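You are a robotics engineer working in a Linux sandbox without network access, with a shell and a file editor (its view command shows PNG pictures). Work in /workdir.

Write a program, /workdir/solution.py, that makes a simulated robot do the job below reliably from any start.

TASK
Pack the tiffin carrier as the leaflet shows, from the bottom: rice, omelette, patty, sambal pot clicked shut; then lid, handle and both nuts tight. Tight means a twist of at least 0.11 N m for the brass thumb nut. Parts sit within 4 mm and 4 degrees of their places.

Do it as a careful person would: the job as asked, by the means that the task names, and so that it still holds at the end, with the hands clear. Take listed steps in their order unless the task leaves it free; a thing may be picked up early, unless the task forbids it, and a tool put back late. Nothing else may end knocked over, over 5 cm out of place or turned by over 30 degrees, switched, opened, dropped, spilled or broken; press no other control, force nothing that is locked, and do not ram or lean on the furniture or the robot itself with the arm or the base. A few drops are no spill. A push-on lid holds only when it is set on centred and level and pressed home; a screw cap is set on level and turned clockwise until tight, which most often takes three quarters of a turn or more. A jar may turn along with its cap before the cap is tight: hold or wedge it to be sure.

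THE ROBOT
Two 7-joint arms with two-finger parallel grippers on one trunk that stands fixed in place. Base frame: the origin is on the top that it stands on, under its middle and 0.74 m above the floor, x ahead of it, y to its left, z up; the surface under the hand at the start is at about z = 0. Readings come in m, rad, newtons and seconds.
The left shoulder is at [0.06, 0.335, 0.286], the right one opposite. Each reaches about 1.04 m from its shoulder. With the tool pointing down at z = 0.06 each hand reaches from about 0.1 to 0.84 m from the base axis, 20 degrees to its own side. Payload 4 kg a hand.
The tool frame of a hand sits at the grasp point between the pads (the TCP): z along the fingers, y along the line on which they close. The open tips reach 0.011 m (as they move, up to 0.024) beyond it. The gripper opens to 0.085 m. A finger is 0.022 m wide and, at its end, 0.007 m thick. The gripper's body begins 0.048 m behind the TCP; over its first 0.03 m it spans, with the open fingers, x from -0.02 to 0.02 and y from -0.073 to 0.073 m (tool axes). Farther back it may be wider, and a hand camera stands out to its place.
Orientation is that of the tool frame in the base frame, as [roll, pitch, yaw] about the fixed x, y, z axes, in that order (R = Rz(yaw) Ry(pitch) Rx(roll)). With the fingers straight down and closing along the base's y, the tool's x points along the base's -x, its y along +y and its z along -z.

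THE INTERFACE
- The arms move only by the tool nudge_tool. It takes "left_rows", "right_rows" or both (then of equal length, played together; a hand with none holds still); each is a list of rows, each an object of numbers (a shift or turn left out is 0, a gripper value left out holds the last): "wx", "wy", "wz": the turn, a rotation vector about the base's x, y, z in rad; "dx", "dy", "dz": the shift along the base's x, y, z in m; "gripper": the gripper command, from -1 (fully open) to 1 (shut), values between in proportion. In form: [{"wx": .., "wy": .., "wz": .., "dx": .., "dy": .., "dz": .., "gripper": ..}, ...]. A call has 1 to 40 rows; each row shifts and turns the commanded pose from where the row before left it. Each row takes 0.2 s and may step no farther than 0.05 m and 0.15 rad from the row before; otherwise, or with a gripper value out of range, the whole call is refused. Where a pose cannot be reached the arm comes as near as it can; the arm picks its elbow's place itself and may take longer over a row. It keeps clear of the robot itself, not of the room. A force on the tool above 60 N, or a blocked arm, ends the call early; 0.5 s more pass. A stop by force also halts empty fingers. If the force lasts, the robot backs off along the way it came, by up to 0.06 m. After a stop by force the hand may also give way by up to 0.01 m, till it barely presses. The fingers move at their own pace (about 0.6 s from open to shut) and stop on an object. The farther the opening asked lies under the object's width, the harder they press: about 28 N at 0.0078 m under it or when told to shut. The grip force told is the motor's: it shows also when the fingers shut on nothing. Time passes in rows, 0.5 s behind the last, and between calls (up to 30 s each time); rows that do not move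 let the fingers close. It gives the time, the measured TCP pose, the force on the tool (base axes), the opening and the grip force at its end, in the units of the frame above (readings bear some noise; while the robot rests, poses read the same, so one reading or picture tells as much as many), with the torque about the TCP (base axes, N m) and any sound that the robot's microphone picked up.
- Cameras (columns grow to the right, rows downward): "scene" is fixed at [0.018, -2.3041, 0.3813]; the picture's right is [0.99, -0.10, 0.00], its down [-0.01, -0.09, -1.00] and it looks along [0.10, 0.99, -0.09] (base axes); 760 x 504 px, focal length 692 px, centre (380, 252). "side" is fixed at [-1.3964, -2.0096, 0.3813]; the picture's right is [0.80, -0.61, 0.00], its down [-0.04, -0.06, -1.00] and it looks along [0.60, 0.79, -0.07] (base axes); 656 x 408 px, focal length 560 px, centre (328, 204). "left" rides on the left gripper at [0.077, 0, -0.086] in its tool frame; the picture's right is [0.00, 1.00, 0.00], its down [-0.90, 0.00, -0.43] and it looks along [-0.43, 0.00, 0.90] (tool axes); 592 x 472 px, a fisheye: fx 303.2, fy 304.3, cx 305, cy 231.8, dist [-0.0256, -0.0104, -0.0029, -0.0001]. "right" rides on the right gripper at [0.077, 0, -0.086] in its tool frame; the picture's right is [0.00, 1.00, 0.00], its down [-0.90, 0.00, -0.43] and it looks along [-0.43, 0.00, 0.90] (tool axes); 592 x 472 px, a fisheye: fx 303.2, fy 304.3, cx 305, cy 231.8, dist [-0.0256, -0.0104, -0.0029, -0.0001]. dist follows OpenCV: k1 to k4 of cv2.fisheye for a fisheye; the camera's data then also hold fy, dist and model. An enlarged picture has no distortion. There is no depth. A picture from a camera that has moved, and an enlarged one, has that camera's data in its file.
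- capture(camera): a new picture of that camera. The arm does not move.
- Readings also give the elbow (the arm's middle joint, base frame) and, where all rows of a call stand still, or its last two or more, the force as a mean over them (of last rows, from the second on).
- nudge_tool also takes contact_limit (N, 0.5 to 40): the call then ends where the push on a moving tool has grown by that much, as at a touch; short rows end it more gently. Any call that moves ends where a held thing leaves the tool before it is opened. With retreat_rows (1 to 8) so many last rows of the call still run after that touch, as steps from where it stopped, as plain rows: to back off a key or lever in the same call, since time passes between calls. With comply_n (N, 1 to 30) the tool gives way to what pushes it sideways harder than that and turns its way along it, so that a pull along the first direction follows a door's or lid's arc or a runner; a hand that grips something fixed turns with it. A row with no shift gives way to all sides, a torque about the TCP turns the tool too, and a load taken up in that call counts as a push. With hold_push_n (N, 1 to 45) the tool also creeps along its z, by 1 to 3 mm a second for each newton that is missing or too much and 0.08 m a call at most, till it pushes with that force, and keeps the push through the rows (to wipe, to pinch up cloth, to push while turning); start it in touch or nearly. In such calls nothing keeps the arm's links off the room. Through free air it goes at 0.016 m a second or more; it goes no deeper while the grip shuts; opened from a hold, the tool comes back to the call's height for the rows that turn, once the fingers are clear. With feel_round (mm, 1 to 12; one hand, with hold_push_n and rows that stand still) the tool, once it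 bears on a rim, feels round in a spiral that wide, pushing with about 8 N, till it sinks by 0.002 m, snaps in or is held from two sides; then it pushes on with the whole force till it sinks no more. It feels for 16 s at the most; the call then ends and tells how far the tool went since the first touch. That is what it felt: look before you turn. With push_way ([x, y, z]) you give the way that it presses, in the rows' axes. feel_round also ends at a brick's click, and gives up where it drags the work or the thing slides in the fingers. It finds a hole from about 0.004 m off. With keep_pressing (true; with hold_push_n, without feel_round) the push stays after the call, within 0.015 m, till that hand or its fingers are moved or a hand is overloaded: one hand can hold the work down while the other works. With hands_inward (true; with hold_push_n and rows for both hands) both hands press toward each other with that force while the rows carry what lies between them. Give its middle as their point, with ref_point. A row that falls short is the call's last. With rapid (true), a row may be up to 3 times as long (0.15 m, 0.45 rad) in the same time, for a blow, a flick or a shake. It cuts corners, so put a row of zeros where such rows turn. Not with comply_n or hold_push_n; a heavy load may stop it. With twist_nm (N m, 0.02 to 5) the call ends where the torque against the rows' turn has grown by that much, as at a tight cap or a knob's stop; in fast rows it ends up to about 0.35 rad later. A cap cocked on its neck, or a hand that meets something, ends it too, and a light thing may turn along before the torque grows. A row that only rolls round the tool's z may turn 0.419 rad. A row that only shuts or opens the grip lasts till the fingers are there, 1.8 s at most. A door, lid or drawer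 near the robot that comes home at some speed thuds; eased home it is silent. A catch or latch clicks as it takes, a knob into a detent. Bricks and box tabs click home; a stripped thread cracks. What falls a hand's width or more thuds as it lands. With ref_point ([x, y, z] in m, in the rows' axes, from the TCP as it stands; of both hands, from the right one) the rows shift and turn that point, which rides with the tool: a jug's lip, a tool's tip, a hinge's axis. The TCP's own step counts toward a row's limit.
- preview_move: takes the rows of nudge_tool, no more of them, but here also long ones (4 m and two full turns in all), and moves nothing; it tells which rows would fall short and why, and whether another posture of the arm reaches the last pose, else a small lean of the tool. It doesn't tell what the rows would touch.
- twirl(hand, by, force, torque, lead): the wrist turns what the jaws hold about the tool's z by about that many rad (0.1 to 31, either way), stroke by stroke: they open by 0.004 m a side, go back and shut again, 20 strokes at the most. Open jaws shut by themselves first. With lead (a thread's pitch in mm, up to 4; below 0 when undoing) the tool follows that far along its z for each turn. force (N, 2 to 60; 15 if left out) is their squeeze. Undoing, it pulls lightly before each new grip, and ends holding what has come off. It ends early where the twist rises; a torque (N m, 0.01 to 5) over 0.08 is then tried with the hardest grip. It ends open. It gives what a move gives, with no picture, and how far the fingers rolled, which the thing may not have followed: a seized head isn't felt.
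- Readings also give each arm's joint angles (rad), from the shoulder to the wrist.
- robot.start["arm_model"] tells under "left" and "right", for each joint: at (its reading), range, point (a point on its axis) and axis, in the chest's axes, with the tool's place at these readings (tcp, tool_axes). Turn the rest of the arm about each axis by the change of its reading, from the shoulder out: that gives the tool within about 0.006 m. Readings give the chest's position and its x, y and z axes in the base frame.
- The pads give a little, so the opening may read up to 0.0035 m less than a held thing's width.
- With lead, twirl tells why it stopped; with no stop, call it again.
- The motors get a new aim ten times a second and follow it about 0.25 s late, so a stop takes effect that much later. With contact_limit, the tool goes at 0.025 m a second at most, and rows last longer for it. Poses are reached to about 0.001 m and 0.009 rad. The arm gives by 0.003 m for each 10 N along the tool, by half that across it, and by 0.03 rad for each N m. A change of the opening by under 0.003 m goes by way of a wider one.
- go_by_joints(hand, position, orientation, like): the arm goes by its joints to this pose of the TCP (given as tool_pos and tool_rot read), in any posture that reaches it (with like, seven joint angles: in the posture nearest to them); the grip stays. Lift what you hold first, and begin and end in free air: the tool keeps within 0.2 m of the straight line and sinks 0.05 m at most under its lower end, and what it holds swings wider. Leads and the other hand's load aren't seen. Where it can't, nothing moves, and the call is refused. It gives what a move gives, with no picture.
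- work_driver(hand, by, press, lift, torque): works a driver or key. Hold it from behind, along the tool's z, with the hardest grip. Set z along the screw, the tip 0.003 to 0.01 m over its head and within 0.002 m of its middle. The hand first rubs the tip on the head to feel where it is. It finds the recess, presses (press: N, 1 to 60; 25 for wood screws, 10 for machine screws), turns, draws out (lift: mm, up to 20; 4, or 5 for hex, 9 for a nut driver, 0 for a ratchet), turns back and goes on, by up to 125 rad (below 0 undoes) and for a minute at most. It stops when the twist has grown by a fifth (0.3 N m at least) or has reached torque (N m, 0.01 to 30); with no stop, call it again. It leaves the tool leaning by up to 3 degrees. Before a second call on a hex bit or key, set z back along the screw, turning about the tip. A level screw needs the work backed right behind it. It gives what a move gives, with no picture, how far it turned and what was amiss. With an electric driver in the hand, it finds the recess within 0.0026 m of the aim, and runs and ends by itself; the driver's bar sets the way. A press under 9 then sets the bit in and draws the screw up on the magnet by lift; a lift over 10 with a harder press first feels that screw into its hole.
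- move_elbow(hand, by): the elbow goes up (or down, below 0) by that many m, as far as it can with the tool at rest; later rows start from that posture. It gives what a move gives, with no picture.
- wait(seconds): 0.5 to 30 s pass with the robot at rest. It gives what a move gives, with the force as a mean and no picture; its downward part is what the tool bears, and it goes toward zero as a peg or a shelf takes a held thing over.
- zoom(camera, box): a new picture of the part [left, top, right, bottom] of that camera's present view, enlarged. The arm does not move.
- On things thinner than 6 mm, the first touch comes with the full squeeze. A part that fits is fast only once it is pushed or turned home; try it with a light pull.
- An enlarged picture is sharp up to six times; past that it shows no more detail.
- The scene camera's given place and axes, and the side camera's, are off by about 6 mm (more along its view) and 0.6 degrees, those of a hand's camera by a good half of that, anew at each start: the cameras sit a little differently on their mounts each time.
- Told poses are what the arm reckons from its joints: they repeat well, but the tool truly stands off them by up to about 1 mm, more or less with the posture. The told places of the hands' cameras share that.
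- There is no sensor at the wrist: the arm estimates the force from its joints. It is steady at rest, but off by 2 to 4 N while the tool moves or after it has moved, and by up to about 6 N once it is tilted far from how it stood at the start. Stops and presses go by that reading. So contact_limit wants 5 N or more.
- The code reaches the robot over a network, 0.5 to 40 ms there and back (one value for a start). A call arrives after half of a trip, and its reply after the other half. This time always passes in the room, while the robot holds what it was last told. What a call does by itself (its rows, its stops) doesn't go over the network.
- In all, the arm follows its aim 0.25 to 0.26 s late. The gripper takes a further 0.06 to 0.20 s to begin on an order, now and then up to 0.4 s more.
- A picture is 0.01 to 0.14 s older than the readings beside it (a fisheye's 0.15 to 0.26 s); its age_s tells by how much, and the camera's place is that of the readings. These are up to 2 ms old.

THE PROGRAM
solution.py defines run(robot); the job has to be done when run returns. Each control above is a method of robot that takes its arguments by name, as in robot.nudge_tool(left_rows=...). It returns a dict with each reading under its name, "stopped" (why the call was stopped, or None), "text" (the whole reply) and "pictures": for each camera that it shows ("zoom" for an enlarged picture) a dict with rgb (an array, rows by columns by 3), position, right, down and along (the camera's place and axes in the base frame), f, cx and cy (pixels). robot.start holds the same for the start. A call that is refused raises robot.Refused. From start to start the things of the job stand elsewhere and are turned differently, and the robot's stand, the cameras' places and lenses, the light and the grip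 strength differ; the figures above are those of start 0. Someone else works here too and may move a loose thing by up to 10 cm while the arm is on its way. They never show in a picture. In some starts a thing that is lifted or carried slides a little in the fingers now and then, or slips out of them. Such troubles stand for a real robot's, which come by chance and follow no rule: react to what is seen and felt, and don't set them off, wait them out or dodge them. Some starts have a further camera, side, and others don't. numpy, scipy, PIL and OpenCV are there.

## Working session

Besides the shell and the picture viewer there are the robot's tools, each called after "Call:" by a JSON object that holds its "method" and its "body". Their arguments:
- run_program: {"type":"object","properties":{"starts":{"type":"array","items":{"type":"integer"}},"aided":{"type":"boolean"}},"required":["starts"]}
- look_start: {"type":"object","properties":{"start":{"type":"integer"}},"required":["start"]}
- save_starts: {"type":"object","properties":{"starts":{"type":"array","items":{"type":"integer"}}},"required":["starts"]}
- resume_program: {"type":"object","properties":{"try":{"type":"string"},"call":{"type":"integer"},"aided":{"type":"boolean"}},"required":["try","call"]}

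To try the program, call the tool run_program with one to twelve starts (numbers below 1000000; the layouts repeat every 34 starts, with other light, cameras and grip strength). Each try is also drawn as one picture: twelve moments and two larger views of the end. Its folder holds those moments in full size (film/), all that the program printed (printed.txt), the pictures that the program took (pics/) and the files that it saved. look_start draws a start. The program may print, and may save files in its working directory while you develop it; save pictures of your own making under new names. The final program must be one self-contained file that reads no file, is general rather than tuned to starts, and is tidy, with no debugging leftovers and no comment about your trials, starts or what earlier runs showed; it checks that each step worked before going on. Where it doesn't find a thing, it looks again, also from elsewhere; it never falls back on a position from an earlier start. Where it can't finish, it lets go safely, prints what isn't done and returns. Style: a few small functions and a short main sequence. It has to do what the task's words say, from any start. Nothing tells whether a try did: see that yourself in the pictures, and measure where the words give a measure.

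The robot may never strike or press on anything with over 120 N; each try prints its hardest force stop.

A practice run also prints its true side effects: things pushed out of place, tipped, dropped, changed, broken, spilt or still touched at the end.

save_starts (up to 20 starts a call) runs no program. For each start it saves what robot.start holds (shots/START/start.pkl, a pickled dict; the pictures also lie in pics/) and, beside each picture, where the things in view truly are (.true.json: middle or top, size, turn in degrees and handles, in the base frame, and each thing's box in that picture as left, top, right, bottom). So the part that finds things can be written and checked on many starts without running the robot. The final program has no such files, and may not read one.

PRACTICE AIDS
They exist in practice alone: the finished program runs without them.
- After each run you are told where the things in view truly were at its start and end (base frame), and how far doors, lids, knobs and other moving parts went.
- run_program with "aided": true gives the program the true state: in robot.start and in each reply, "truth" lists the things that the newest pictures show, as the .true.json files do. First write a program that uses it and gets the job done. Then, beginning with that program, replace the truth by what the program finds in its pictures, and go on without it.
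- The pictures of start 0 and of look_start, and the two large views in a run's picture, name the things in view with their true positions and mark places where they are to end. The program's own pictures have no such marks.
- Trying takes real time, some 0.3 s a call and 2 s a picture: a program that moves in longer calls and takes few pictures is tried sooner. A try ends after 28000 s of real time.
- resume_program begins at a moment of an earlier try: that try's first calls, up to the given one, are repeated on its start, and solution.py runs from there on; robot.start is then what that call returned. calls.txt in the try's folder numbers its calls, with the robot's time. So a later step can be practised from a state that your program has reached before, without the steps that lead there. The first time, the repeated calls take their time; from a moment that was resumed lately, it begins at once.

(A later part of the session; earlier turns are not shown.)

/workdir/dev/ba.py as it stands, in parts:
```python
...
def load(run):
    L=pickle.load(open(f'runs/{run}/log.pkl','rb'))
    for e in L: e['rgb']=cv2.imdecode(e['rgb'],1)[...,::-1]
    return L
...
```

```bash
cd /workdir && grep -h twirl runs/010_start21/out.txt | cut -c1-200; for s in 1 30; do echo == $s; awk '/PACK nut/{f=1} f' runs/010_start$s/out.txt | cut -c1-230 | head -70; done
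```

```text
[612 970s]   twirl z 250.0 lean 0.6 T [-0.05, -0.11, 0.03] ['fingers rolled: 6.283', 'strokes: 3']
[616 1018s]   twirl z 249.2 lean 0.9 T [-0.28, -0.24, 0.0] ['fingers rolled: 6.283', 'strokes: 4']
[619 1046s]   twirl z 248.0 lean 0.1 T [-0.21, -0.21, -0.04] ['fingers rolled: 6.283', 'strokes: 3']
[621 1076s]   twirl z 246.7 lean 0.5 T [-0.37, -0.1, -0.01] ['fingers rolled: 6.283', 'strokes: 3']
[624 1108s]   twirl z 246.0 lean 0.6 T [-0.08, -0.18, 0.06] ['fingers rolled: 6.283', 'strokes: 3']
[627 1146s]   ! twirl  the twist at the wrist rose to the torque asked for
[627 1146s]   twirl z 245.7 lean 0.3 T [-0.17, -0.32, -0.05] ['fingers rolled: 5.672', 'strokes: 4', 'stopped: the twist at the wrist rose to the torque asked for']
[673 1237s]   twirl z 250.3 lean 0.9 T [-0.4, -0.28, 0.03] ['fingers rolled: 6.283', 'strokes: 4']
[675 1270s]   twirl z 249.5 lean 0.3 T [-0.33, -0.23, 0.02] ['fingers rolled: 6.283', 'strokes: 4']
[676 1302s]   twirl z 248.7 lean 0.9 T [-0.19, -0.22, -0.02] ['fingers rolled: 6.283', 'strokes: 4']
[678 1335s]   twirl z 247.9 lean 0.7 T [-0.02, -0.28, -0.07] ['fingers rolled: 6.283', 'strokes: 4']
[680 1368s]   twirl z 246.7 lean 0.5 T [-0.29, -0.03, 0.08] ['fingers rolled: 6.283', 'strokes: 4']
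[682 1408s]   ! twirl  the twist at the wrist rose to the torque asked for
[682 1408s]   twirl z 245.5 lean 0.4 T [-0.15, -0.4, -0.02] ['fingers rolled: 5.812', 'strokes: 5', 'stopped: the twist at the wrist rose to the torque asked for']
== 1
[520 877s] PACK nut
[520 877s]  plan nut left lean 0 
[527 888s]   locate nut 0.73 at [ 242.23 -267.13    0.03] tilt 0.8 | err [-0.83 -0.05] foot 0 tilt 0 moved 3.1
[534 898s]   squeeze w 24.8 g 32.0
[542 910s]   rod 0.64 [ 0.13 -0.36  0.01] err [ 0.31 -0.06 -0.52]
[545 915s]   hold 0.81 [-0.27  0.02 -0.2   0.1  -0.26 -0.  ] at [279.36 285.41 253.42] tilt 0.3 | err [-0.67  0.44] foot 254 tilt 0 g 32.4
[549 918s]   hold 0.82 [ 0.13  0.03 -0.15  0.1  -0.09 -0.  ] at [279.55 286.49 234.27] tilt 0.2 | err [-0.46  0.52] foot 235 tilt 0 g 31.8
[552 922s]   lower -0.5 F [-0.1, 0.7, 0.2] off [-0.36  0.21] stop
[556 926s]   locate nut 0.75 at [279.38 285.95 222.85] tilt 1.0 | err [ 0.24 -0.06] foot 223 tilt 0 moved 0.4
[556 926s]  seated [ 66.06  -0.04 215.38  -0.81  -0.21  40.28]
[559 928s]   locate nut 0.72 at [279.78 285.81 223.2 ] tilt 1.5 | err [ 0.6  -0.28] foot 223 tilt 0 moved 0.4
[564 966s]   twirl z 251.1 lean 0.5 T [0.11, -0.22, 0.08] ['fingers rolled: 6.283', 'strokes: 4']
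[566 999s]   twirl z 250.1 lean 0.6 T [-0.04, -0.18, 0.1] ['fingers rolled: 6.283', 'strokes: 4']
[569 1032s]   twirl z 248.8 lean 0.5 T [0.02, -0.16, 0.16] ['fingers rolled: 6.283', 'strokes: 4']
[571 1065s]   twirl z 248.0 lean 0.3 T [-0.03, -0.03, 0.08] ['fingers rolled: 6.283', 'strokes: 4']
[574 1099s]   twirl z 246.3 lean 0.7 T [-0.09, -0.07, 0.09] ['fingers rolled: 6.283', 'strokes: 4']
[578 1142s]   ! twirl  the twist at the wrist rose to the torque asked for
[578 1142s]   twirl z 245.9 lean 0.8 T [-0.28, -0.25, 0.01] ['fingers rolled: 5.725', 'strokes: 5', 'stopped: the twist at the wrist rose to the torque asked for']
[581 1144s]   locate nut 0.71 at [280.77 286.63 217.92] tilt 0.7 | err [ 0.76 -0.48] foot 217 tilt 0 moved 0.9
[581 1144s] PACK nut
[581 1144s]  plan nut right lean 0 
[589 1167s]   locate nut 0.77 at [ 304.97 -194.01    8.55] tilt 0.5 | err [ 0.04 -0.04] foot 8 tilt 0 moved 1.4
[594 1176s]   squeeze w 25.5 g 32.4
[601 1184s]   rod 0.67 [-0.17  0.59  0.02] err [ 0.47 -0.48  0.35]
[604 1189s]   hold 0.59 [ 0.25 -0.13 -0.4  -0.16  0.27 -0.  ] at [279.03 153.55 255.12] tilt 0.2 | err [ 0.   -0.43] foot 255 tilt 1 g 31.7
[609 1194s]   hold 0.70 [ 0.3   0.05 -0.35 -0.01 -0.14  0.  ] at [278.9  154.39 234.68] tilt 0.8 | err [-0.13 -0.5 ] foot 235 tilt 1 g 31.4
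[613 1198s]   lower -1.2 F [0.2, -2.6, 6.7] off [ 0.1  -0.08] 
[617 1202s]   locate nut 0.71 at [278.14 154.58 222.43] tilt 2.1 | err [ 0.02 -0.15] foot 223 tilt 0 moved 0.3
[617 1202s]  seated [-65.9    0.22 214.1    2.45   0.89 179.89]
[620 1204s]   locate nut 0.69 at [277.87 154.53 222.87] tilt 2.1 | err [-0.19 -0.19] foot 223 tilt 0 moved 0.3
[625 1233s]   twirl z 250.5 lean 0.4 T [0.14, 0.09, 0.16] ['fingers rolled: 6.283', 'strokes: 3']
[628 1265s]   twirl z 249.1 lean 0.6 T [0.21, -0.01, 0.15] ['fingers rolled: 6.283', 'strokes: 3']
[632 1280s]   ! twirl  the force on the tool passed its limit at 60 N (the readings are from after the stop); the commanded pose is now the measured one
[632 1280s]   twirl z 245.8 lean 4.0 T [-0.17, 0.2, 0.04] ['stops so far: 1, the hardest at 60 N', 'stopped: the force on the tool passed its limit at 60 N (the readings are from after the stop); the commanded pose is now the meas
trouble: the nut is not where it was
Traceback (most recent call last):
  File "solution.py", line 1381, in run
    try: globals().get('main',_run)(SPY)
         ~~~~~~~~~~~~~~~~~~~~~~~~~~^^^^^
  File "solution.py", line 1310, in run
    job.insist(job.tighten)
    ~~~~~~~~~~^^^^^^^^^^^^^
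  File "solution.py", line 1296, in insist
    self.recover()
    ~~~~~~~~~~~~^^
  File "solution.py", line 1289, in recover
    self.survey()
    ~~~~~~~~~~~^^
  File "solution.py", line 1349, in g
    r=f(*a,**k)
  File "solution.py", line 1147, in survey
    parts = scene.find(sorted(kinds, key=PLAINEST_FIRST.index), views)
  File "solution.py", line 807, in find
    for row, column in zip(*linear_sum_assignment(merits, maximize=True)) if merits[row, column] > 0.5]
                            ~~~~~~~~~~~~~~~~~~~~~^^^^^^^^^^^^^^^^^^^^^^^
ValueError: expected a matrix (2-D array), got a 1 array
== 30
[581 914s] PACK nut
[581 914s]  plan nut right lean 0 
[587 924s]   locate nut 0.74 at [ 472.8  -589.52    0.61] tilt 0.7 | err [ 0.9  -0.52] foot 0 tilt 0 moved 0.6
[595 934s]   squeeze w 25.6 g 21.1
[597 938s]   ! nudge_tool thud stopped in row 7 (right hand): the held thing left the tool; the commanded pose is now the measured one
trouble: stopped in row 7 (right hand): the held thing left the tool; the commanded pose is now the measured one
[614 964s] survey 2 board [339.42 -87.16   0.1 ] frame [323.4  -87.38  89.96]
[614 964s] PACK nut
[614 964s]  plan nut right lean 0 
[619 976s]   locate nut 0.71 at [ 510.96 -356.37   12.37] tilt 90.3 | err [-0.05  0.21] foot 0 tilt 90 moved 9.4
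[619 976s]  plan nut right lean 22 relay
[626 988s]   locate nut 0.71 at [ 511.06 -356.34   12.89] tilt 91.0 | err [0.05 0.33] foot 0 tilt 90 moved 0.1
[632 997s]   squeeze w 25.9 g 21.0
[641 1016s]   lower -3.1 F [3.1, 0.4, 8.9] off [-0.58  0.21] 
[643 1020s]  plan nut left lean 0 
[653 1049s]   locate nut 0.72 at [212.03  56.71   8.04] tilt 1.6 | err [0.08 0.49] foot 8 tilt 0 moved 4.1
[658 1057s]   squeeze w 25.9 g 20.5
[664 1064s]   rod 0.75 [-0.48  0.9   0.02] err [-0.51  0.62  0.24]
[667 1069s]   hold 0.65 [ 0.45  0.03 -0.34 -0.2   0.25 -0.  ] at [323.18 -22.65 254.98] tilt 0.6 | err [0.11 0.3 ] foot 255 tilt 2 g 20.8
[672 1074s]   hold 0.72 [ 0.17  0.11 -0.19 -0.07  0.41 -0.  ] at [322.59 -20.85 234.  ] tilt 0.2 | err [-0.44  1.15] foot 235 tilt 2 g 20.7
[675 1077s]   lower -1.5 F [0.2, 0.8, -0.5] off [0.13 0.02] stop
[679 1081s]   locate nut 0.70 at [322.65 -21.09 222.23] tilt 2.2 | err [-0.25  0.61] foot 223 tilt 0 moved 0.3
[679 1081s]  seated [ 66.25  -0.14 214.     0.15  -2.1   40.24]
[682 1083s]   locate nut 0.72 at [322.87 -21.33 222.8 ] tilt 1.9 | err [0.03 0.46] foot 223 tilt 0 moved 0.3
[685 1110s]   twirl z 250.5 lean 0.4 T [-0.07, -0.1, 0.01] ['fingers rolled: 6.283', 'strokes: 3']
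[689 1156s]   twirl z 247.6 lean 1.1 T [-0.14, -0.21, 0.04] ['fingers rolled: 6.283', 'strokes: 4']
[693 1184s]   twirl z 246.0 lean 0.2 T [-0.21, -0.12, 0.15] ['fingers rolled: 6.283', 'strokes: 3']
[697 1229s]   twirl z 243.4 lean 0.9 T [-0.12, -0.06, 0.09] ['fingers rolled: 6.283', 'strokes: 4']
[701 1257s]   twirl z 242.6 lean 0.3 T [-0.12, -0.23, 0.02] ['fingers rolled: 6.283', 'strokes: 3']
[704 1296s]   ! twirl  the twist at the wrist rose to the torque asked for
[704 1296s]   twirl z 241.9 lean 0.4 T [-0.23, -0.07, -0.07] ['fingers rolled: 5.655', 'strokes: 4', 'stopped: the twist at the wrist rose to the torque asked for']
[707 1298s]   locate nut 0.64 at [329.75 -11.12 214.71] tilt 0.8 | err [0.81 0.79] foot 217 tilt 0 moved 12.4
[707 1298s] PACK nut
[707 1298s]  plan nut right lean 0 
[715 1317s]   locate nut 0.78 at [ 605.89 -673.89    0.34] tilt 0.5 | err [-0.12  0.05] foot 0 tilt 0 moved 0.6
[722 1326s]   squeeze w 25.6 g 20.8
[730 1338s]   rod 0.45 [ 3.26  5.9  -0.  ] err [-2.33 -3.47 -0.31]
[733 1343s]   hold 0.80 [ 0.04 -0.04 -0.42  0.09  0.16  0.06] at [ 322.34 -153.53  253.3 ] tilt 0.6 | err [-0.71  0.41] foot 254 tilt 1 g 20.6
[737 1346s]   hold 0.80 [ 0.14  0.08 -0.2   0.17 -0.03 -0.11] at [ 325.98 -148.03  233.7 ] tilt 0.5 | err [-0.08 -0.06] foot 234 tilt 1 g 21.0
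[738 1348s]   lower 6.1 F [1.4, 0.6, 0.7] off [-0.44 -0.57] stop
trouble: the nut does not come to its seat
[743 1357s]   lower -0.5 F [2.1, 0.3, 3.3] off [0.32 0.26] stop
[763 1388s] survey 1 board [339.66 -87.91   0.01] frame [326.19 -80.57  89.96]
[763 1388s] PACK nut
[763 1388s]  plan nut left lean 0 
[770 1404s]   locate nut 0.72 at [219.68  53.8    8.16] tilt 2.6 | err [-0.38  0.44] foot 8 tilt 0 moved 1.2
[775 1411s]   squeeze w 25.6 g 21.0
[781 1419s]   rod 0.80 [2.   3.76 0.04] err [-0.33  0.28 -0.27]
[784 1424s]   hold 0.77 [ 0.38  0.08 -0.54 -0.24  0.93  0.  ] at [ 325.38 -147.38  254.18] tilt 1.0 | err [-0.73  0.71] foot 254 tilt 2 g 20.7
[788 1427s]   hold 0.80 [ 0.24 -0.04 -0.44 -0.1   0.32  0.  ] at [ 327.41 -143.61  233.14] tilt 0.3 | err [-0.62  1.41] foot 234 tilt 1 g 20.8
[792 1432s]   lower -0.9 F [-0.6, 1.9, 5.5] off [-0.03  0.69] 
[796 1436s]   locate nut 0.69 at [ 327.63 -143.46  222.27] tilt 0.7 | err [-0.47  0.5 ] foot 223 tilt 0 moved 0.3
[796 1436s]  seated [-65.77   0.05 214.58  -0.55   0.11  30.22]
[799 1438s]   locate nut 0.70 at [ 328.14 -143.81  222.84] tilt 1.1 | err [-0.01  0.22] foot 223 tilt 0 moved 0.6
[804 1466s]   twirl z 249.4 lean 0.3 T [-0.04, -0.15, -0.02] ['fingers rolled: 6.283', 'strokes: 3']
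[808 1517s]   twirl z 243.9 lean 0.7 T [-0.12, -0.24, 0.05] ['fingers rolled: 6.283', 'strokes: 4']
[812 1544s]   twirl z 242.5 lean 0.2 T [-0.01, 0.01, -0.02] ['fingers rolled: 6.283', 'strokes: 3']
[816 1574s]   ! twirl  the grip shut on nothing
[816 1574s]   twirl z 243.8 lean 0.1 T [-0.04, 0.22, 0.02] ['fingers rolled: 0.367', 'strokes: 1', 'stopped: the grip shut on nothing']
trouble: the nut is not where it was
Traceback (most recent call last):
  File "solution.py", line 1381, in run
    try: globals().get('main',_run)(SPY)
         ~~~~~~~~~~~~~~~~~~~~~~~~~~^^^^^
  File "solution.py", line 1310, in run
    job.insist(job.tighten)
    ~~~~~~~~~~^^^^^^^^^^^^^
  File "solution.py", line 1296, in insist
    self.recover()
    ~~~~~~~~~~~~^^
```

```bash
cd /workdir && python dev/calls.py 010_start1 620-636 | cut -c1-330; python dev/calls.py 010_start30 680-708 799-822 | cut -c1-330
```

```text
--
620 zoom     
621 nudge_tool 2 rows [0. 0. 0.] [0.  0.5 0. ]  -> t1205.6 r [277.6 154.9 301.1] [-179.6    0.4   89.5] w34.7 g0.1 F[ 1.3 -2.2  0.4]    
622 nudge_tool 2 rows [0. 0. 0.] [ 0.5 -0.5  0. ]  -> t1206.5 r [277.5 154.7 301.1] [-180.    -0.2   89.5] w34.7 g0.1 F[ 0.7 -1.6  0.1]    
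623 nudge_tool 11 rows [  0.4  -0.2 -50.1] [-0.2 -0.   0.1] {'contact_limit': 9} -> t1209.3 r [278.  154.6 250.2] [-180.    -0.2   89.5] w34.7 g0.0 F[ 0.8 -0.8 -0.4]    
624 nudge_tool 2 rows [0. 0. 1.] [0. 0. 0.]  -> t1210.2 r [277.9 154.7 251.2] [-180.    -0.2   89.5] w34.7 g0.0 F[ 0.9 -0.8 -1. ]    
625 twirl  -> t1233.1 r [277.8 154.5 250.5] [-179.8    0.3  -90.3] w38.8 g0.0 F[ 0.7 -1.7 -0.8]    
626 nudge_tool 37 rows [0. 0. 0.] [  0.   -0.5 179.5]  -> t1241.0 r [277.6 154.6 250.4] [180.    0.2  89.2] w38.8 g0.0 F[ 1.5 -2.4  0.2]    
627 nudge_tool 2 rows [0. 0. 0.] [0.5 0.  0. ]  -> t1242.0 r [277.7 154.5 250.4] [-179.9   -0.3   89.2] w38.8 g0.1 F[ 1.5 -2.6  0.5]    
628 twirl  -> t1265.2 r [278.  154.8 249.1] [-179.8    0.5  -90.7] w38.1 g0.0 F[-0.9 -1.4 -0.5]    
629 nudge_tool 38 rows [0. 0. 0.] [   0.    1. -180.]  -> t1268.8 r [277.4 153.5 248.1] [ 179.5    0.4 -158.3] w38.1 g0.1 F[ 1.1 -0.6  0.6]    ['right hand out of reach, approached as far as the arm can: row 15 (row 15: joint 6, 7 at its end (1 is at the shoulder); short by 0.002 m and 0.087 rad)']
630 nudge_tool 24 rows [0. 1. 1.] [   0.    1. -112.]  -> t1269.5 r [277.6 152.2 248.3] [ 179.5    0.3 -158.8] w38.1 g0.0 F[ 1.  -1.   0.2]    ['right hand out of reach, approached as far as the arm can: row 1 (row 1: joint 6, 7 at its end (1 is at the shoulder); short by 0.001 m and 0.07 rad)']
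631 nudge_tool 24 rows [0. 2. 1.] [   0.     1.  -111.5]  -> t1270.3 r [277.9 150.4 248.4] [ 179.5    0.3 -158.8] w38.1 g0.1 F[ 0.9 -1.2  0. ]    ['right hand out of reach, approached as far as the arm can: row 1 (row 1: joint 6, 7 at its end (1 is at the shoulder); short by 0.001 m and 0.07 rad)']
632 twirl  -> t1280.1 r [234.7 154.1 245.8] [179.7   4.   26.4] w5.9 g0.0 F[ 2.3 -1.5 -0.6] the force on the tool passed its limit at 60 N (the readings are from after the stop); the   
633 nudge_tool 4 rows [ 3.   1.8 49.9] [0. 0. 0.]  -> t1281.5 r [236.3 156.7 297.2] [-180.     4.1   26.6] w5.9 g0.0 F[ 0.6 -0.6 -1. ]    ['stops so far: 1, the hardest at 60 N']
634 wait     
635 zoom     
636 nudge_tool 1 rows [ 0.   0.  33.4] [0. 0. 0.]  -> t1283.6 r [235.7 156.9 330.1] [179.9   4.1  26.6] w5.9 g0.1 F[ 0.5 -0.9 -0.9]    ['stops so far: 1, the hardest at 60 N']
--
680 nudge_tool 1 rows [-1.1  1.2  0. ] [-0.7 -0.7 -0. ] grip 34.3  -> t1082.0 l [322.8 -21.3 300.4] [-180.     0.   -49.9] w34.4 g0.1 F[ 0.1  0.9 -1.1]    
681 wait     
682 zoom     
683 nudge_tool 2 rows [0. 0. 1.] [0. 0. 0.]  -> t1084.2 l [323.  -21.5 301.5] [-180.     0.   -49.8] w34.4 g0.0 F[-0.1  1.2 -1.4]    
684 nudge_tool 11 rows [ -0.1   0.2 -50.5] [ 0. -0. -0.] {'contact_limit': 9} -> t1086.9 l [322.4 -21.1 251.1] [-180.     0.   -49.8] w34.4 g0.2 F[ 0.5  1.3 -0.4]    
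685 twirl  -> t1109.6 l [323.3 -21.3 250.5] [-180.     0.4  129.9] w38.1 g0.0 F[-0.1  0.9  0.1]    
686 nudge_tool 37 rows [-1.  0.  0.] [   0.5   -0.5 -179.5]  -> t1113.0 l [321.2 -20.3 248.9] [179.7   0.2  67.3] w38.1 g0.2 F[ 1.3  0.6 -0.1]    ['left hand out of reach, approached as far as the arm can: row 14 (row 14: joint 6, 7 at its end (1 is at the shoulder); short by 0.001 m and 0.087 rad)']
687 nudge_tool 25 rows [ 1. -1.  1.] [   0.5    0.  -117. ]  -> t1113.7 l [319.4 -20.4 249.1] [179.3   0.3  67. ] w38.1 g0.0 F[0.8 1.3 0.1]    ['left hand out of reach, approached as far as the arm can: row 1 (row 1: joint 6, 7 at its end (1 is at the shoulder); short by 0.001 m and 0.07 rad)']
688 nudge_tool 25 rows [ 3. -1.  1.] [   1.    0. -117.]  -> t1114.4 l [318.7 -19.7 249. ] [179.4   0.2  66.5] w38.1 g0.0 F[ 0.5  1.  -0.1]    ['left hand out of reach, approached as far as the arm can: row 1 (row 1: joint 6, 7 at its end (1 is at the shoulder); short by 0.001 m and 0.087 rad)']
689 twirl  -> t1155.9 l [320.9 -18.3 247.6] [-179.1   -0.6 -113.8] w38.7 g0.0 F[-0.8  0.9 -0.3]    
690 nudge_tool 14 rows [ 1. -3.  0.] [ 0.5  1.  64. ]  -> t1159.3 l [322.8 -20.9 247.4] [-179.7    0.1  -49.9] w38.7 g0.1 F[ 0.1  0.7 -0.8]    
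691 nudge_tool 2 rows [0. 0. 0.] [-0.5  0.   0. ]  -> t1160.2 l [322.7 -20.8 247.2] [179.8  -0.4 -50. ] w38.7 g0.0 F[ 0.2  0.7 -0.5]    
692 nudge_tool 2 rows [0. 0. 0.] [0.5 0.  0. ]  -> t1161.1 l [322.8 -20.9 247.4] [-179.7    0.1  -49.9] w38.7 g0.0 F[ 0.4  1.3 -0.7]    
693 twirl  -> t1183.7 l [321.7 -18.3 246. ] [179.8  -0.1 130.1] w38.4 g0.0 F[0.4 1.3 0.3]    
694 nudge_tool 38 rows [ 1. -3.  0.] [   0.     0.5 -180. ]  -> t1187.0 l [321.  -19.2 245.9] [179.7  -0.2  67.2] w38.4 g0.0 F[ 0.   0.2 -0.2]    ['left hand out of reach, approached as far as the arm can: row 14 (row 14: joint 6, 7 at its end (1 is at the shoulder); short by 0.001 m and 0.087 rad)']
695 nudge_tool 25 rows [ 1. -2.  0.] [   0.     0.5 -117. ]  -> t1187.7 l [319.4 -18.9 245.8] [179.7  -0.2  66.7] w38.4 g0.0 F[ 0.5  1.  -0.6]    ['left hand out of reach, approached as far as the arm can: row 1 (row 1: joint 6, 7 at its end (1 is at the shoulder); short by 0.001 m and 0.07 rad)']
696 nudge_tool 25 rows [ 3. -2.  0.] [   0.5    0.  -116.5]  -> t1188.4 l [318.  -19.  244.4] [179.4  -0.1  66.4] w38.4 g0.1 F[-0.5  1.3 -0.2]    ['left hand out of reach, approached as far as the arm can: row 1 (row 1: joint 6, 7 at its end (1 is at the shoulder); short by 0.001 m and 0.07 rad)']
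697 twirl  -> t1229.1 l [323.2 -15.4 243.4] [-179.1   -0.1 -113.6] w38.1 g0.0 F[-0.3  1.2  0. ]    
698 nudge_tool 14 rows [-1. -6.  0.] [ 0.  1. 64.]  -> t1232.4 l [322.2 -22.2 243.7] [180.   -0.1 -49.9] w38.1 g0.0 F[-0.6  0.6 -0.9]    
699 nudge_tool 2 rows [0. 1. 0.] [0. 0. 0.]  -> t1233.3 l [321.4 -21.7 243.6] [180.   -0.1 -50. ] w38.1 g0.2 F[-0.5  0.8 -0.9]    
700 nudge_tool 2 rows [1. 0. 0.] [0. 0. 0.]  -> t1234.2 l [322.  -20.8 243.6] [179.9  -0.1 -50. ] w38.1 g0.0 F[-0.4  0.7 -1.2]    
701 twirl  -> t1256.8 l [323.  -14.5 242.6] [-180.    -0.3  130.2] w38.1 g0.1 F[-1.   0.8  0.6]    
702 nudge_tool 38 rows [ 0. -7.  0.] [  0.   -0.5 180. ]  -> t1264.9 l [323.7 -22.  242.1] [-179.8    0.4  -50. ] w38.1 g0.0 F[0.1 1.8 0.1]    
703 nudge_tool 2 rows [-1.  1.  0.] [-0.5  0.   0. ]  -> t1265.8 l [322.9 -21.2 242.2] [179.8  -0.2 -50. ] w38.1 g0.0 F[-0.3  1.8 -0.4]    
704 twirl  -> t1296.0 l [329.  -11.7 241.9] [-179.6   -0.2 -161. ] w37.6 g0.1 F[-0.7  1.5 -0.5] the twist at the wrist rose to the torque asked for   
705 nudge_tool 4 rows [ 0.1  0.4 50. ] [0. 0. 0.]  -> t1297.3 l [328.9 -11.4 291.8] [-179.6   -0.2 -161. ] w37.6 g0.0 F[ 0.6  1.1 -0.3]    
706 wait     
707 zoom     
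708 nudge_tool 1 rows [ 0.   0.  38.5] [0. 0. 0.]  -> t1299.9 l [329.1 -11.3 330.8] [-179.5   -0.2 -161. ] w37.6 g0.0 F[-0.2  1.6 -2.6]    
--
799 zoom     
800 nudge_tool 2 rows [0. 0. 0.] [-0.5  0.   0. ]  -> t1439.0 l [ 327.8 -144.3  300.7] [179.7  -0.1 -59.8] w34.7 g0.1 F[-0.5  0.7 -0.4]    
801 nudge_tool 10 rows [  0.3   0.5 -49.7] [ 0.3 -0.2  0. ] {'contact_limit': 9} -> t1441.5 l [ 328.2 -144.1  251. ] [-179.8    0.2  -59.9] w34.7 g0.0 F[-0.2  0.9  0.6]    
802 nudge_tool 2 rows [0. 0. 0.] [-0.5  0.   0. ]  -> t1442.4 l [ 327.8 -144.   250.9] [179.9  -0.4 -59.9] w34.7 g0.0 F[-0.3  0.1  0.2]    
803 nudge_tool 2 rows [0. 0. 0.] [0.5 0.  0. ]  -> t1443.3 l [ 327.8 -144.2  251. ] [-179.9    0.2  -59.9] w34.7 g0.1 F[-0.2  0.6 -0.8]    
804 twirl  -> t1465.9 l [ 327.7 -143.7  249.4] [179.7   0.  119.9] w38.7 g0.0 F[-0.4  0.6 -1.1]    
805 nudge_tool 37 rows [0. 0. 0.] [   0.5    0.5 -179.5]  -> t1469.1 l [ 326.  -143.7  251.1] [179.9  -0.1  78.4] w38.7 g0.1 F[ 0.3  1.7 -1.7]    ['left hand out of reach, approached as far as the arm can: row 9 (row 9: joint 6, 7 at its end (1 is at the shoulder); short by 0.001 m and 0.052 rad)']
806 nudge_tool 29 rows [ 2.  0. -2.] [   0.     0.5 -138.5]  -> t1470.5 l [ 326.1 -142.1  250. ] [179.9  -0.1  78. ] w38.7 g0.1 F[ 0.2  0.7 -1. ]    ['left hand out of reach, approached as far as the arm can: row 1 (row 1: joint 6, 7 at its end (1 is at the shoulder); short by 0.001 m and 0.087 rad)']
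807 nudge_tool 29 rows [ 2. -2.  0.] [   0.     0.5 -138. ]  -> t1471.2 l [ 324.  -141.4  249. ] [179.6   0.2  77.6] w38.7 g0.1 F[ 0.3  0.4 -0.3]    ['left hand out of reach, approached as far as the arm can: row 1 (row 1: joint 6, 7 at its end (1 is at the shoulder); short by 0.001 m and 0.087 rad)']
808 twirl  -> t1517.3 l [ 322.9 -144.3  243.9] [-179.3    0.  -102. ] w38.1 g0.1 F[-0.8  1.3 -0.1]    
809 nudge_tool 10 rows [5. 0. 0.] [ 0.   0.5 42. ]  -> t1519.8 l [ 328.4 -144.   244.5] [-179.8   -0.2  -60. ] w38.1 g0.2 F[0.1 1.3 0.6]    
810 nudge_tool 2 rows [-1.  0.  0.] [0. 0. 0.]  -> t1520.7 l [ 326.9 -144.   244.6] [-179.8   -0.2  -60. ] w38.1 g0.1 F[-0.1  1.3  0.3]    
811 nudge_tool 2 rows [ 1.  0. -1.] [0. 0. 0.]  -> t1521.6 l [ 328.5 -144.1  243.5] [-179.8   -0.2  -60. ] w38.1 g0.1 F[-0.4  1.4 -0.3]    
812 twirl  -> t1544.2 l [ 324.1 -145.2  242.5] [179.9   0.2 120. ] w38.4 g0.1 F[ 0.5  0.4 -1.6]    
813 nudge_tool 38 rows [4. 1. 0.] [   0.5    0.  -180. ]  -> t1546.9 l [ 323.7 -144.1  242.3] [179.4   0.4  77.1] w38.4 g0.0 F[-0.2  0.8 -1.4]    ['left hand out of reach, approached as far as the arm can: row 10 (row 10: joint 6, 7 at its end (1 is at the shoulder); short by 0.001 m and 0.07 rad)']
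814 nudge_tool 29 rows [4. 0. 0.] [   1.    0. -137.]  -> t1547.6 l [ 322.  -144.   241.4] [179.4   0.4  76.6] w38.4 g0.1 F[ 0.3  1.2 -0.8]    ['left hand out of reach, approached as far as the arm can: row 1 (row 1: joint 6, 7 at its end (1 is at the shoulder); short by 0.001 m and 0.07 rad)']
815 nudge_tool 29 rows [6. 0. 1.] [   1.     0.  -136.5]  -> t1548.3 l [ 321.4 -143.3  241.2] [179.4   0.4  76.6] w38.4 g0.1 F[ 0.   0.9 -1.7]    ['left hand out of reach, approached as far as the arm can: row 1 (row 1: joint 6, 7 at its end (1 is at the shoulder); short by 0.001 m and 0.07 rad)']
816 twirl  -> t1573.8 l [ 313.4 -136.2  243.8] [ 180.    -0.1 -148.8] w5.6 g19.4 F[-1.1  3.4  0.2] the grip shut on nothing   
817 nudge_tool 4 rows [ 0.1  0.  50. ] [0. 0. 0.]  -> t1575.9 l [ 314.9 -136.5  295.1] [ 179.9    0.  -148.9] w5.1 g19.0 F[  0.2   1.5 -14.5]    
818 wait     
819 zoom     
820 nudge_tool 1 rows [ 0.   0.  34.9] [0. 0. 0.]  -> t1577.9 l [ 314.1 -136.5  329.1] [ 179.9   -0.1 -148.9] w5.1 g19.3 F[  0.3   0.9 -15.1]    
821 go_by_joints [441.7 160.6 380. ] like [0.43, 0.25, 0.0, 1.33, 0.0, 1.56, 1.37] -> t1582.4 l [441.9 160.6 380.5] [-180.    -0.1 -103. ] w5.1 g18.8 F[  1.   -0.2 -15.5] J[0.39, 0.25, -0.03, 1.33, 0.0, 1.56, 1.38]    
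822 go_by_joints [339.6 397.1 380. ] like [-0.22, -0.06, 0.0, 1.69, 0.0, 1.52, 1.79] -> t1585.4 l [339.7 396.7 380. ] [179.9   0.1 -90. ] w5.6 g19.3 F[ -0.6   0.8 -14.5] J[-0.19, -0.06, 0.04, 1.68, 0.0, 1.52, 1.8]    
```

View /workdir/runs/010_start30/film.png

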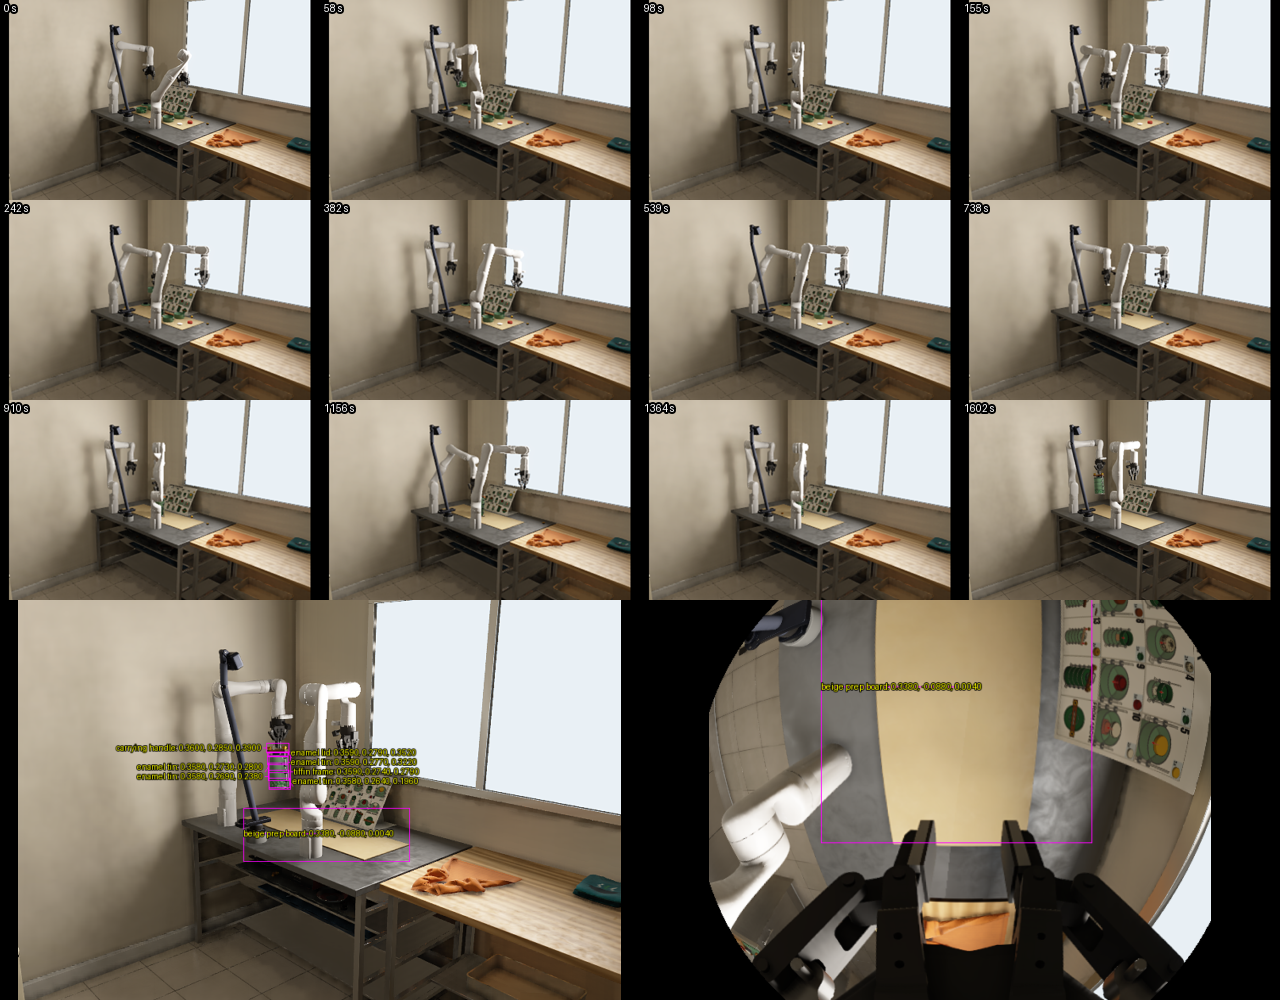

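```bash
cd /workdir && python dev/calls.py 010_start6 633-648 739-751 | cut -c1-200; python dev/calls.py 010_start21 610-628 | cut -c1-200; python - <<'E'
import pickle
for r,ns in (('010_start6',(634,635,636,637,641,646,647)),('010_start30',(684,685,689))):
  L=pickle.load(open(f'runs/{r}/spy.pkl','rb'))
  for i in ns:
    n,k,e=L[i]; print(i,n,e['left_joint angles'])
print(L[704][2]['text'])
print(L[0][2]['arm_model']['left']['range'])
E
```

```text
--
633 nudge_tool 2 rows [0. 0. 1.] [0. 0. 0.]  -> t954.9 l [291.5  88.4 301.9] [179.9   0.1 -46.5] w34.3 g0.0 F[ 1.6  0.7 -1.4]    
634 nudge_tool 11 rows [  0.1   0.2 -50.4] [-0.  -0.1 -0. ] {'contact_limit': 9} -> t957.6 l [292.   88.6 251.1] [179.9   0.2 -46.5] w34.3 g0.1 F[0.8 1.  0.4]    
635 twirl  -> t989.8 l [291.3  89.4 249.9] [179.5  -0.2 -47. ] w38.7 g0.0 F[0.8 1.2 0.8]    
636 nudge_tool 2 rows [ 1. -1.  0.] [0.5 0.  0.5]  -> t990.7 l [292.4  88.2 250.2] [179.9   0.1 -46.5] w38.7 g0.0 F[0.6 1.5 0.5]    
637 twirl  -> t1022.8 l [291.9  89.6 249.2] [179.9   0.5 -46. ] w38.1 g0.0 F[ 1.5  0.4 -0.3]    
638 nudge_tool 2 rows [ 0. -1.  0.] [ 0.   0.  -0.5]  -> t1023.7 l [291.8  88.6 248.9] [179.9   0.5 -46.5] w38.1 g0.0 F[ 1.1  0.4 -0.4]    
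639 twirl  -> t1055.9 l [291.7  89.9 247.7] [179.5   0.8 -46.8] w38.1 g0.1 F[0.6 1.1 0.1]    
640 nudge_tool 2 rows [ 0. -1.  0.] [ 0.  -0.5  0.5]  -> t1056.8 l [291.5  88.7 247.4] [179.9   0.5 -46.3] w38.1 g0.0 F[0.3 1.1 0.4]    
641 twirl  -> t1080.7 l [291.4  91.4 246.1] [179.9  -0.3 133.9] w38.1 g0.0 F[ 1.3  0.8 -0.9]    
642 nudge_tool 37 rows [ 0. -3.  0.] [  0.5  -0.5 179.5]  -> t1088.6 l [291.2  87.6 246.4] [179.8   0.  -46.7] w38.1 g0.0 F[ 1.4  1.1 -0.7]    
643 nudge_tool 2 rows [1. 1. 0.] [0. 0. 0.]  -> t1089.5 l [292.3  88.7 246.6] [179.8   0.  -46.7] w38.1 g0.0 F[ 1.4  0.7 -0.5]    
644 twirl  -> t1112.5 l [291.7  91.7 245.1] [-179.8   -0.1  133.9] w38.1 g0.1 F[ 0.4  0.9 -1.1]    
645 nudge_tool 37 rows [ 0. -3.  0.] [  0.5   0.  179.5]  -> t1120.4 l [291.8  88.4 245.5] [179.7   0.4 -46.8] w38.1 g0.1 F[ 0.   1.5 -0.3]    
646 nudge_tool 2 rows [0. 0. 0.] [0.  0.  0.5]  -> t1121.3 l [291.8  88.4 245.5] [179.8   0.4 -46.3] w38.1 g0.2 F[-0.1  1.5 -0.2]    
647 twirl  -> t1151.8 l [292.3  92.1 244.5] [ 179.5   -0.4 -168.1] w37.6 g0.1 F[0.1 0.4 0.3] the twist at the wrist rose to the torque asked for   
648 nudge_tool 4 rows [ 0.4 -0.3 50. ] [0. 0. 0.]  -> t1153.1 l [292.8  91.9 294.6] [ 179.5   -0.3 -168.1] w37.6 g0.0 F[1.7 0.9 0.1]    
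--
739 nudge_tool 2 rows [0. 0. 1.] [ 0.  -0.5  0. ]  -> t1316.8 r [321.2 -36.9 251.9] [179.9  -0.1  53.5] w34.3 g0.0 F[ 0.   1.3 -1.5]    
740 twirl  -> t1349.0 r [321.2 -36.6 250.8] [179.9  -0.5  53.2] w38.5 g0.0 F[-0.7  0.7 -1.6]    
741 nudge_tool 2 rows [0. 0. 0.] [-0.5  0.   0. ]  -> t1350.0 r [321.2 -36.5 250.8] [179.6  -0.1  53.2] w38.5 g0.0 F[-0.8  0.1 -2.3]    
742 twirl  -> t1381.3 r [321.1 -36.4 250.4] [179.5  -0.4  52.9] w39.2 g0.0 F[ 0.1  1.8 -1.5]    
743 nudge_tool 2 rows [0. 0. 0.] [0.  0.5 0.5]  -> t1382.2 r [321.2 -36.4 250.3] [179.9  -0.1  53.4] w39.2 g0.0 F[-0.6  1.4 -0.4]    
744 twirl  -> t1414.8 r [321.2 -36.7 249. ] [179.5   0.   53.3] w38.1 g0.1 F[-0.3  1.3 -1.8]    
745 nudge_tool 2 rows [0. 0. 0.] [0.5 0.  0. ]  -> t1415.7 r [321.1 -36.8 248.9] [179.8  -0.4  53.3] w38.1 g0.0 F[-0.5  0.6 -1.8]    
746 twirl  -> t1447.9 r [321.  -36.7 247.9] [179.5  -0.7  53.6] w38.1 g0.0 F[-0.9  0.  -1.3]    
747 nudge_tool 2 rows [0. 0. 0.] [0.  0.5 0. ]  -> t1448.8 r [321.2 -36.7 247.9] [179.9  -0.4  53.5] w38.1 g0.1 F[-0.3  0.5 -1.3]    
748 twirl  -> t1481.0 r [321.  -37.2 246.1] [-179.8   -0.3   53.1] w38.1 g0.1 F[-0.6  1.4 -2.2]    
749 nudge_tool 2 rows [0. 0. 0.] [-0.5  0.   0.5]  -> t1482.0 r [321.  -37.  246.1] [179.9   0.1  53.6] w38.1 g0.0 F[-0.7  1.1 -1.6]    
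750 twirl  -> t1512.0 r [321.4 -36.5 245.1] [179.7  -0.1 -53. ] w37.6 g0.1 F[-1.   0.3 -1.6] the twist at the wrist rose to the torque asked for   
751 nudge_tool 4 rows [ 0.2  0.2 50. ] [0. 0. 0.]  -> t1513.3 r [321.6 -35.8 295.6] [179.8  -0.1 -53. ] w37.6 g0.2 F[-1.1  0.5 -2.6]    
--
610 nudge_tool 2 rows [0. 0. 0.] [0.  0.5 0. ]  -> t944.2 r [220.5  56.9 300.8] [-179.8    0.2  103. ] w34.5 g0.0 F[-0.5  0.4  0.7]    
611 nudge_tool 10 rows [  0.2   0.2 -49.5] [ 0.3 -0.1 -0.1] {'contact_limit': 9} -> t946.8 r [220.4  57.1 250.9] [-179.8   -0.2  103. ] w34.5 g0.1 F[-0.6  1.  -1. ]    
612 twirl  -> t969.9 r [220.   57.9 250. ] [179.9   0.6 -77. ] w38.0 g0.0 F[ 0.2  0.9 -1.5]    
613 nudge_tool 38 rows [ 0. -1.  0.] [  -0.5    1.  -180. ]  -> t973.9 r [219.9  58.3 250.1] [ 179.5    0.3 -152.9] w38.0 g0.1 F[-1.6  1.2 -0.9]    ["right hand out of reach, approached as far as the 
614 nudge_tool 22 rows [ 0. -1.  0.] [  -0.5    1.  -104. ]  -> t974.6 r [219.9  58.2 250.2] [ 179.4    0.3 -152.9] w38.0 g0.1 F[-1.7  1.2 -1.1]    ["right hand out of reach, approached as far as the 
615 nudge_tool 22 rows [ 0. -1.  0.] [  -0.5    1.  -104. ]  -> t975.3 r [219.9  58.2 250.2] [ 179.4    0.3 -152.9] w38.0 g0.1 F[-1.7  1.4 -0.9]    ["right hand out of reach, approached as far as the 
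616 twirl  -> t1017.7 r [220.   56.6 249.2] [-179.1    0.    27.3] w38.9 g0.0 F[-0.6  1.4  0.2]    
617 nudge_tool 17 rows [0. 0. 0.] [ 0.  -0.5 75.5]  -> t1021.7 r [220.   56.6 249.1] [-179.4   -0.1  102.7] w38.9 g0.1 F[-1.8  0.9 -1.1]    
618 nudge_tool 2 rows [0. 0. 0.] [ 0.  -0.5  0.5]  -> t1022.6 r [219.9  56.7 249.2] [-179.9   -0.1  103.1] w38.9 g0.0 F[-1.3  2.2  0.4]    
619 twirl  -> t1045.7 r [220.   57.5 248. ] [180.   -0.1 -76.9] w38.0 g0.1 F[-0.7  1.4 -2.2]    
620 nudge_tool 38 rows [0. 0. 0.] [  0.   0. 180.]  -> t1053.8 r [220.3  57.2 248. ] [-179.9    0.1  103.2] w38.0 g0.0 F[-0.4  1.1 -1.2]    
621 twirl  -> t1076.4 r [220.2  56.7 246.7] [-179.6    0.3  -76.5] w38.0 g0.2 F[ 0.3  2.1 -1.8]    
622 nudge_tool 37 rows [0. 0. 0.] [  0.   -0.5 179.5]  -> t1084.3 r [219.9  56.6 246.9] [-179.7    0.2  102.9] w38.0 g0.0 F[ 0.1  2.6 -0.7]    
623 nudge_tool 2 rows [0. 0. 0.] [0.5 0.  0. ]  -> t1085.2 r [219.9  56.6 246.9] [-179.8   -0.3  102.8] w38.0 g0.1 F[ 0.1  1.2 -0.4]    
624 twirl  -> t1107.8 r [219.6  57.6 246. ] [-179.6    0.5  -76.9] w38.0 g0.1 F[-0.4  0.4 -0.7]    
625 nudge_tool 38 rows [1. 0. 0.] [  0.  -1. 180.]  -> t1116.0 r [219.7  58.  246. ] [-179.8    0.   102.7] w38.0 g0.1 F[-0.6  1.1 -0.5]    
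626 nudge_tool 2 rows [ 1. -1.  0.] [0.  0.  0.5]  -> t1116.9 r [220.4  57.1 246. ] [-179.8    0.   103.2] w38.0 g0.0 F[-0.8  2.3 -1.3]    
627 twirl  -> t1146.5 r [219.6  57.5 245.7] [-179.8    0.2   -4.7] w37.5 g0.0 F[-1.2  1.3 -1.5] the twist at the wrist rose to the torque asked for   
628 nudge_tool 4 rows [ 0.1 -0.2 50. ] [0. 0. 0.]  -> t1147.8 r [219.5  57.  295.9] [-179.7    0.2   -4.7] w37.5 g0.0 F[ 0.   1.3 -0.3]    
634 nudge_tool [0.82, 0.133, 0.023, 1.909, -0.005, 1.105, 0.017]
635 twirl [0.661, 0.133, -0.148, 1.915, 0.012, 1.093, 0.005]
636 nudge_tool [0.668, 0.14, -0.148, 1.906, 0.021, 1.1, -0.014]
637 twirl [0.585, 0.147, -0.244, 1.904, 0.038, 1.103, -0.04]
641 twirl [-0.223, 0.518, -1.471, 1.895, 0.546, 1.246, 2.519]
646 nudge_tool [0.227, 0.195, -0.672, 1.901, 0.131, 1.096, -0.14]
647 twirl [-0.148, 0.36, -1.22, 1.895, 0.365, 1.155, 1.726]
684 nudge_tool [0.887, 0.36, -0.056, 1.6, 0.023, 1.182, -0.077]
685 twirl [0.22, 0.628, -1.18, 1.583, 0.597, 1.33, 2.539]
689 twirl [0.269, 0.536, -1.018, 1.616, 0.48, 1.241, 0.611]
t: 1296.0
left_tool_pos: [0.329, -0.0117, 0.2419]
left_tool_rot: [-3.135, -0.004, -2.81]
left_wrist_force: [-0.7, 1.5, -0.5]
left_mean force: [-0.54, 1.53, -0.35]
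left_torque: [-0.23, -0.07, -0.07]
left_width: 0.0376
left_grip_force: 0.1
left_joint angles: [0.302, 0.511, -0.908, 1.614, 0.419, 1.218, 1.517]
left_elbow: [0.2542, 0.2771, 0.6551]
right_tool_pos: [0.3399, -0.62, 0.3799]
right_tool_rot: [-3.142, -0.005, 1.571]
right_wrist_force: [2.2, 0.2, 0.6]
right_mean force: [2.14, 0.11, 0.77]
right_torque: [-0.15, 0.33, -0.1]
right_width: 0.0339
right_grip_force: 0.0
right_joint angles: [-0.764, 0.213, 0.058, 1.382, -0.016, 1.55, 2.393]
right_elbow: [0.1209, -0.3961, 0.6971]
chest position: [0.0001, -0.0001, 0.2856]
chest axes: [[1.0, 0.0, 0.0], [0.0, 1.0, 0.0], [0.0, 0.0, 1.0]]
fingers rolled: 5.655
strokes: 4
stopped: the twist at the wrist rose to the torque asked for
[[-3.05433, 3.05433], [-2.19911, 2.19911], [-3.05433, 3.05433], [0.03491, 2.53073], [-3.05433, 3.05433], [-2.04204, 2.04204], [-3.05433, 3.05433]]
```

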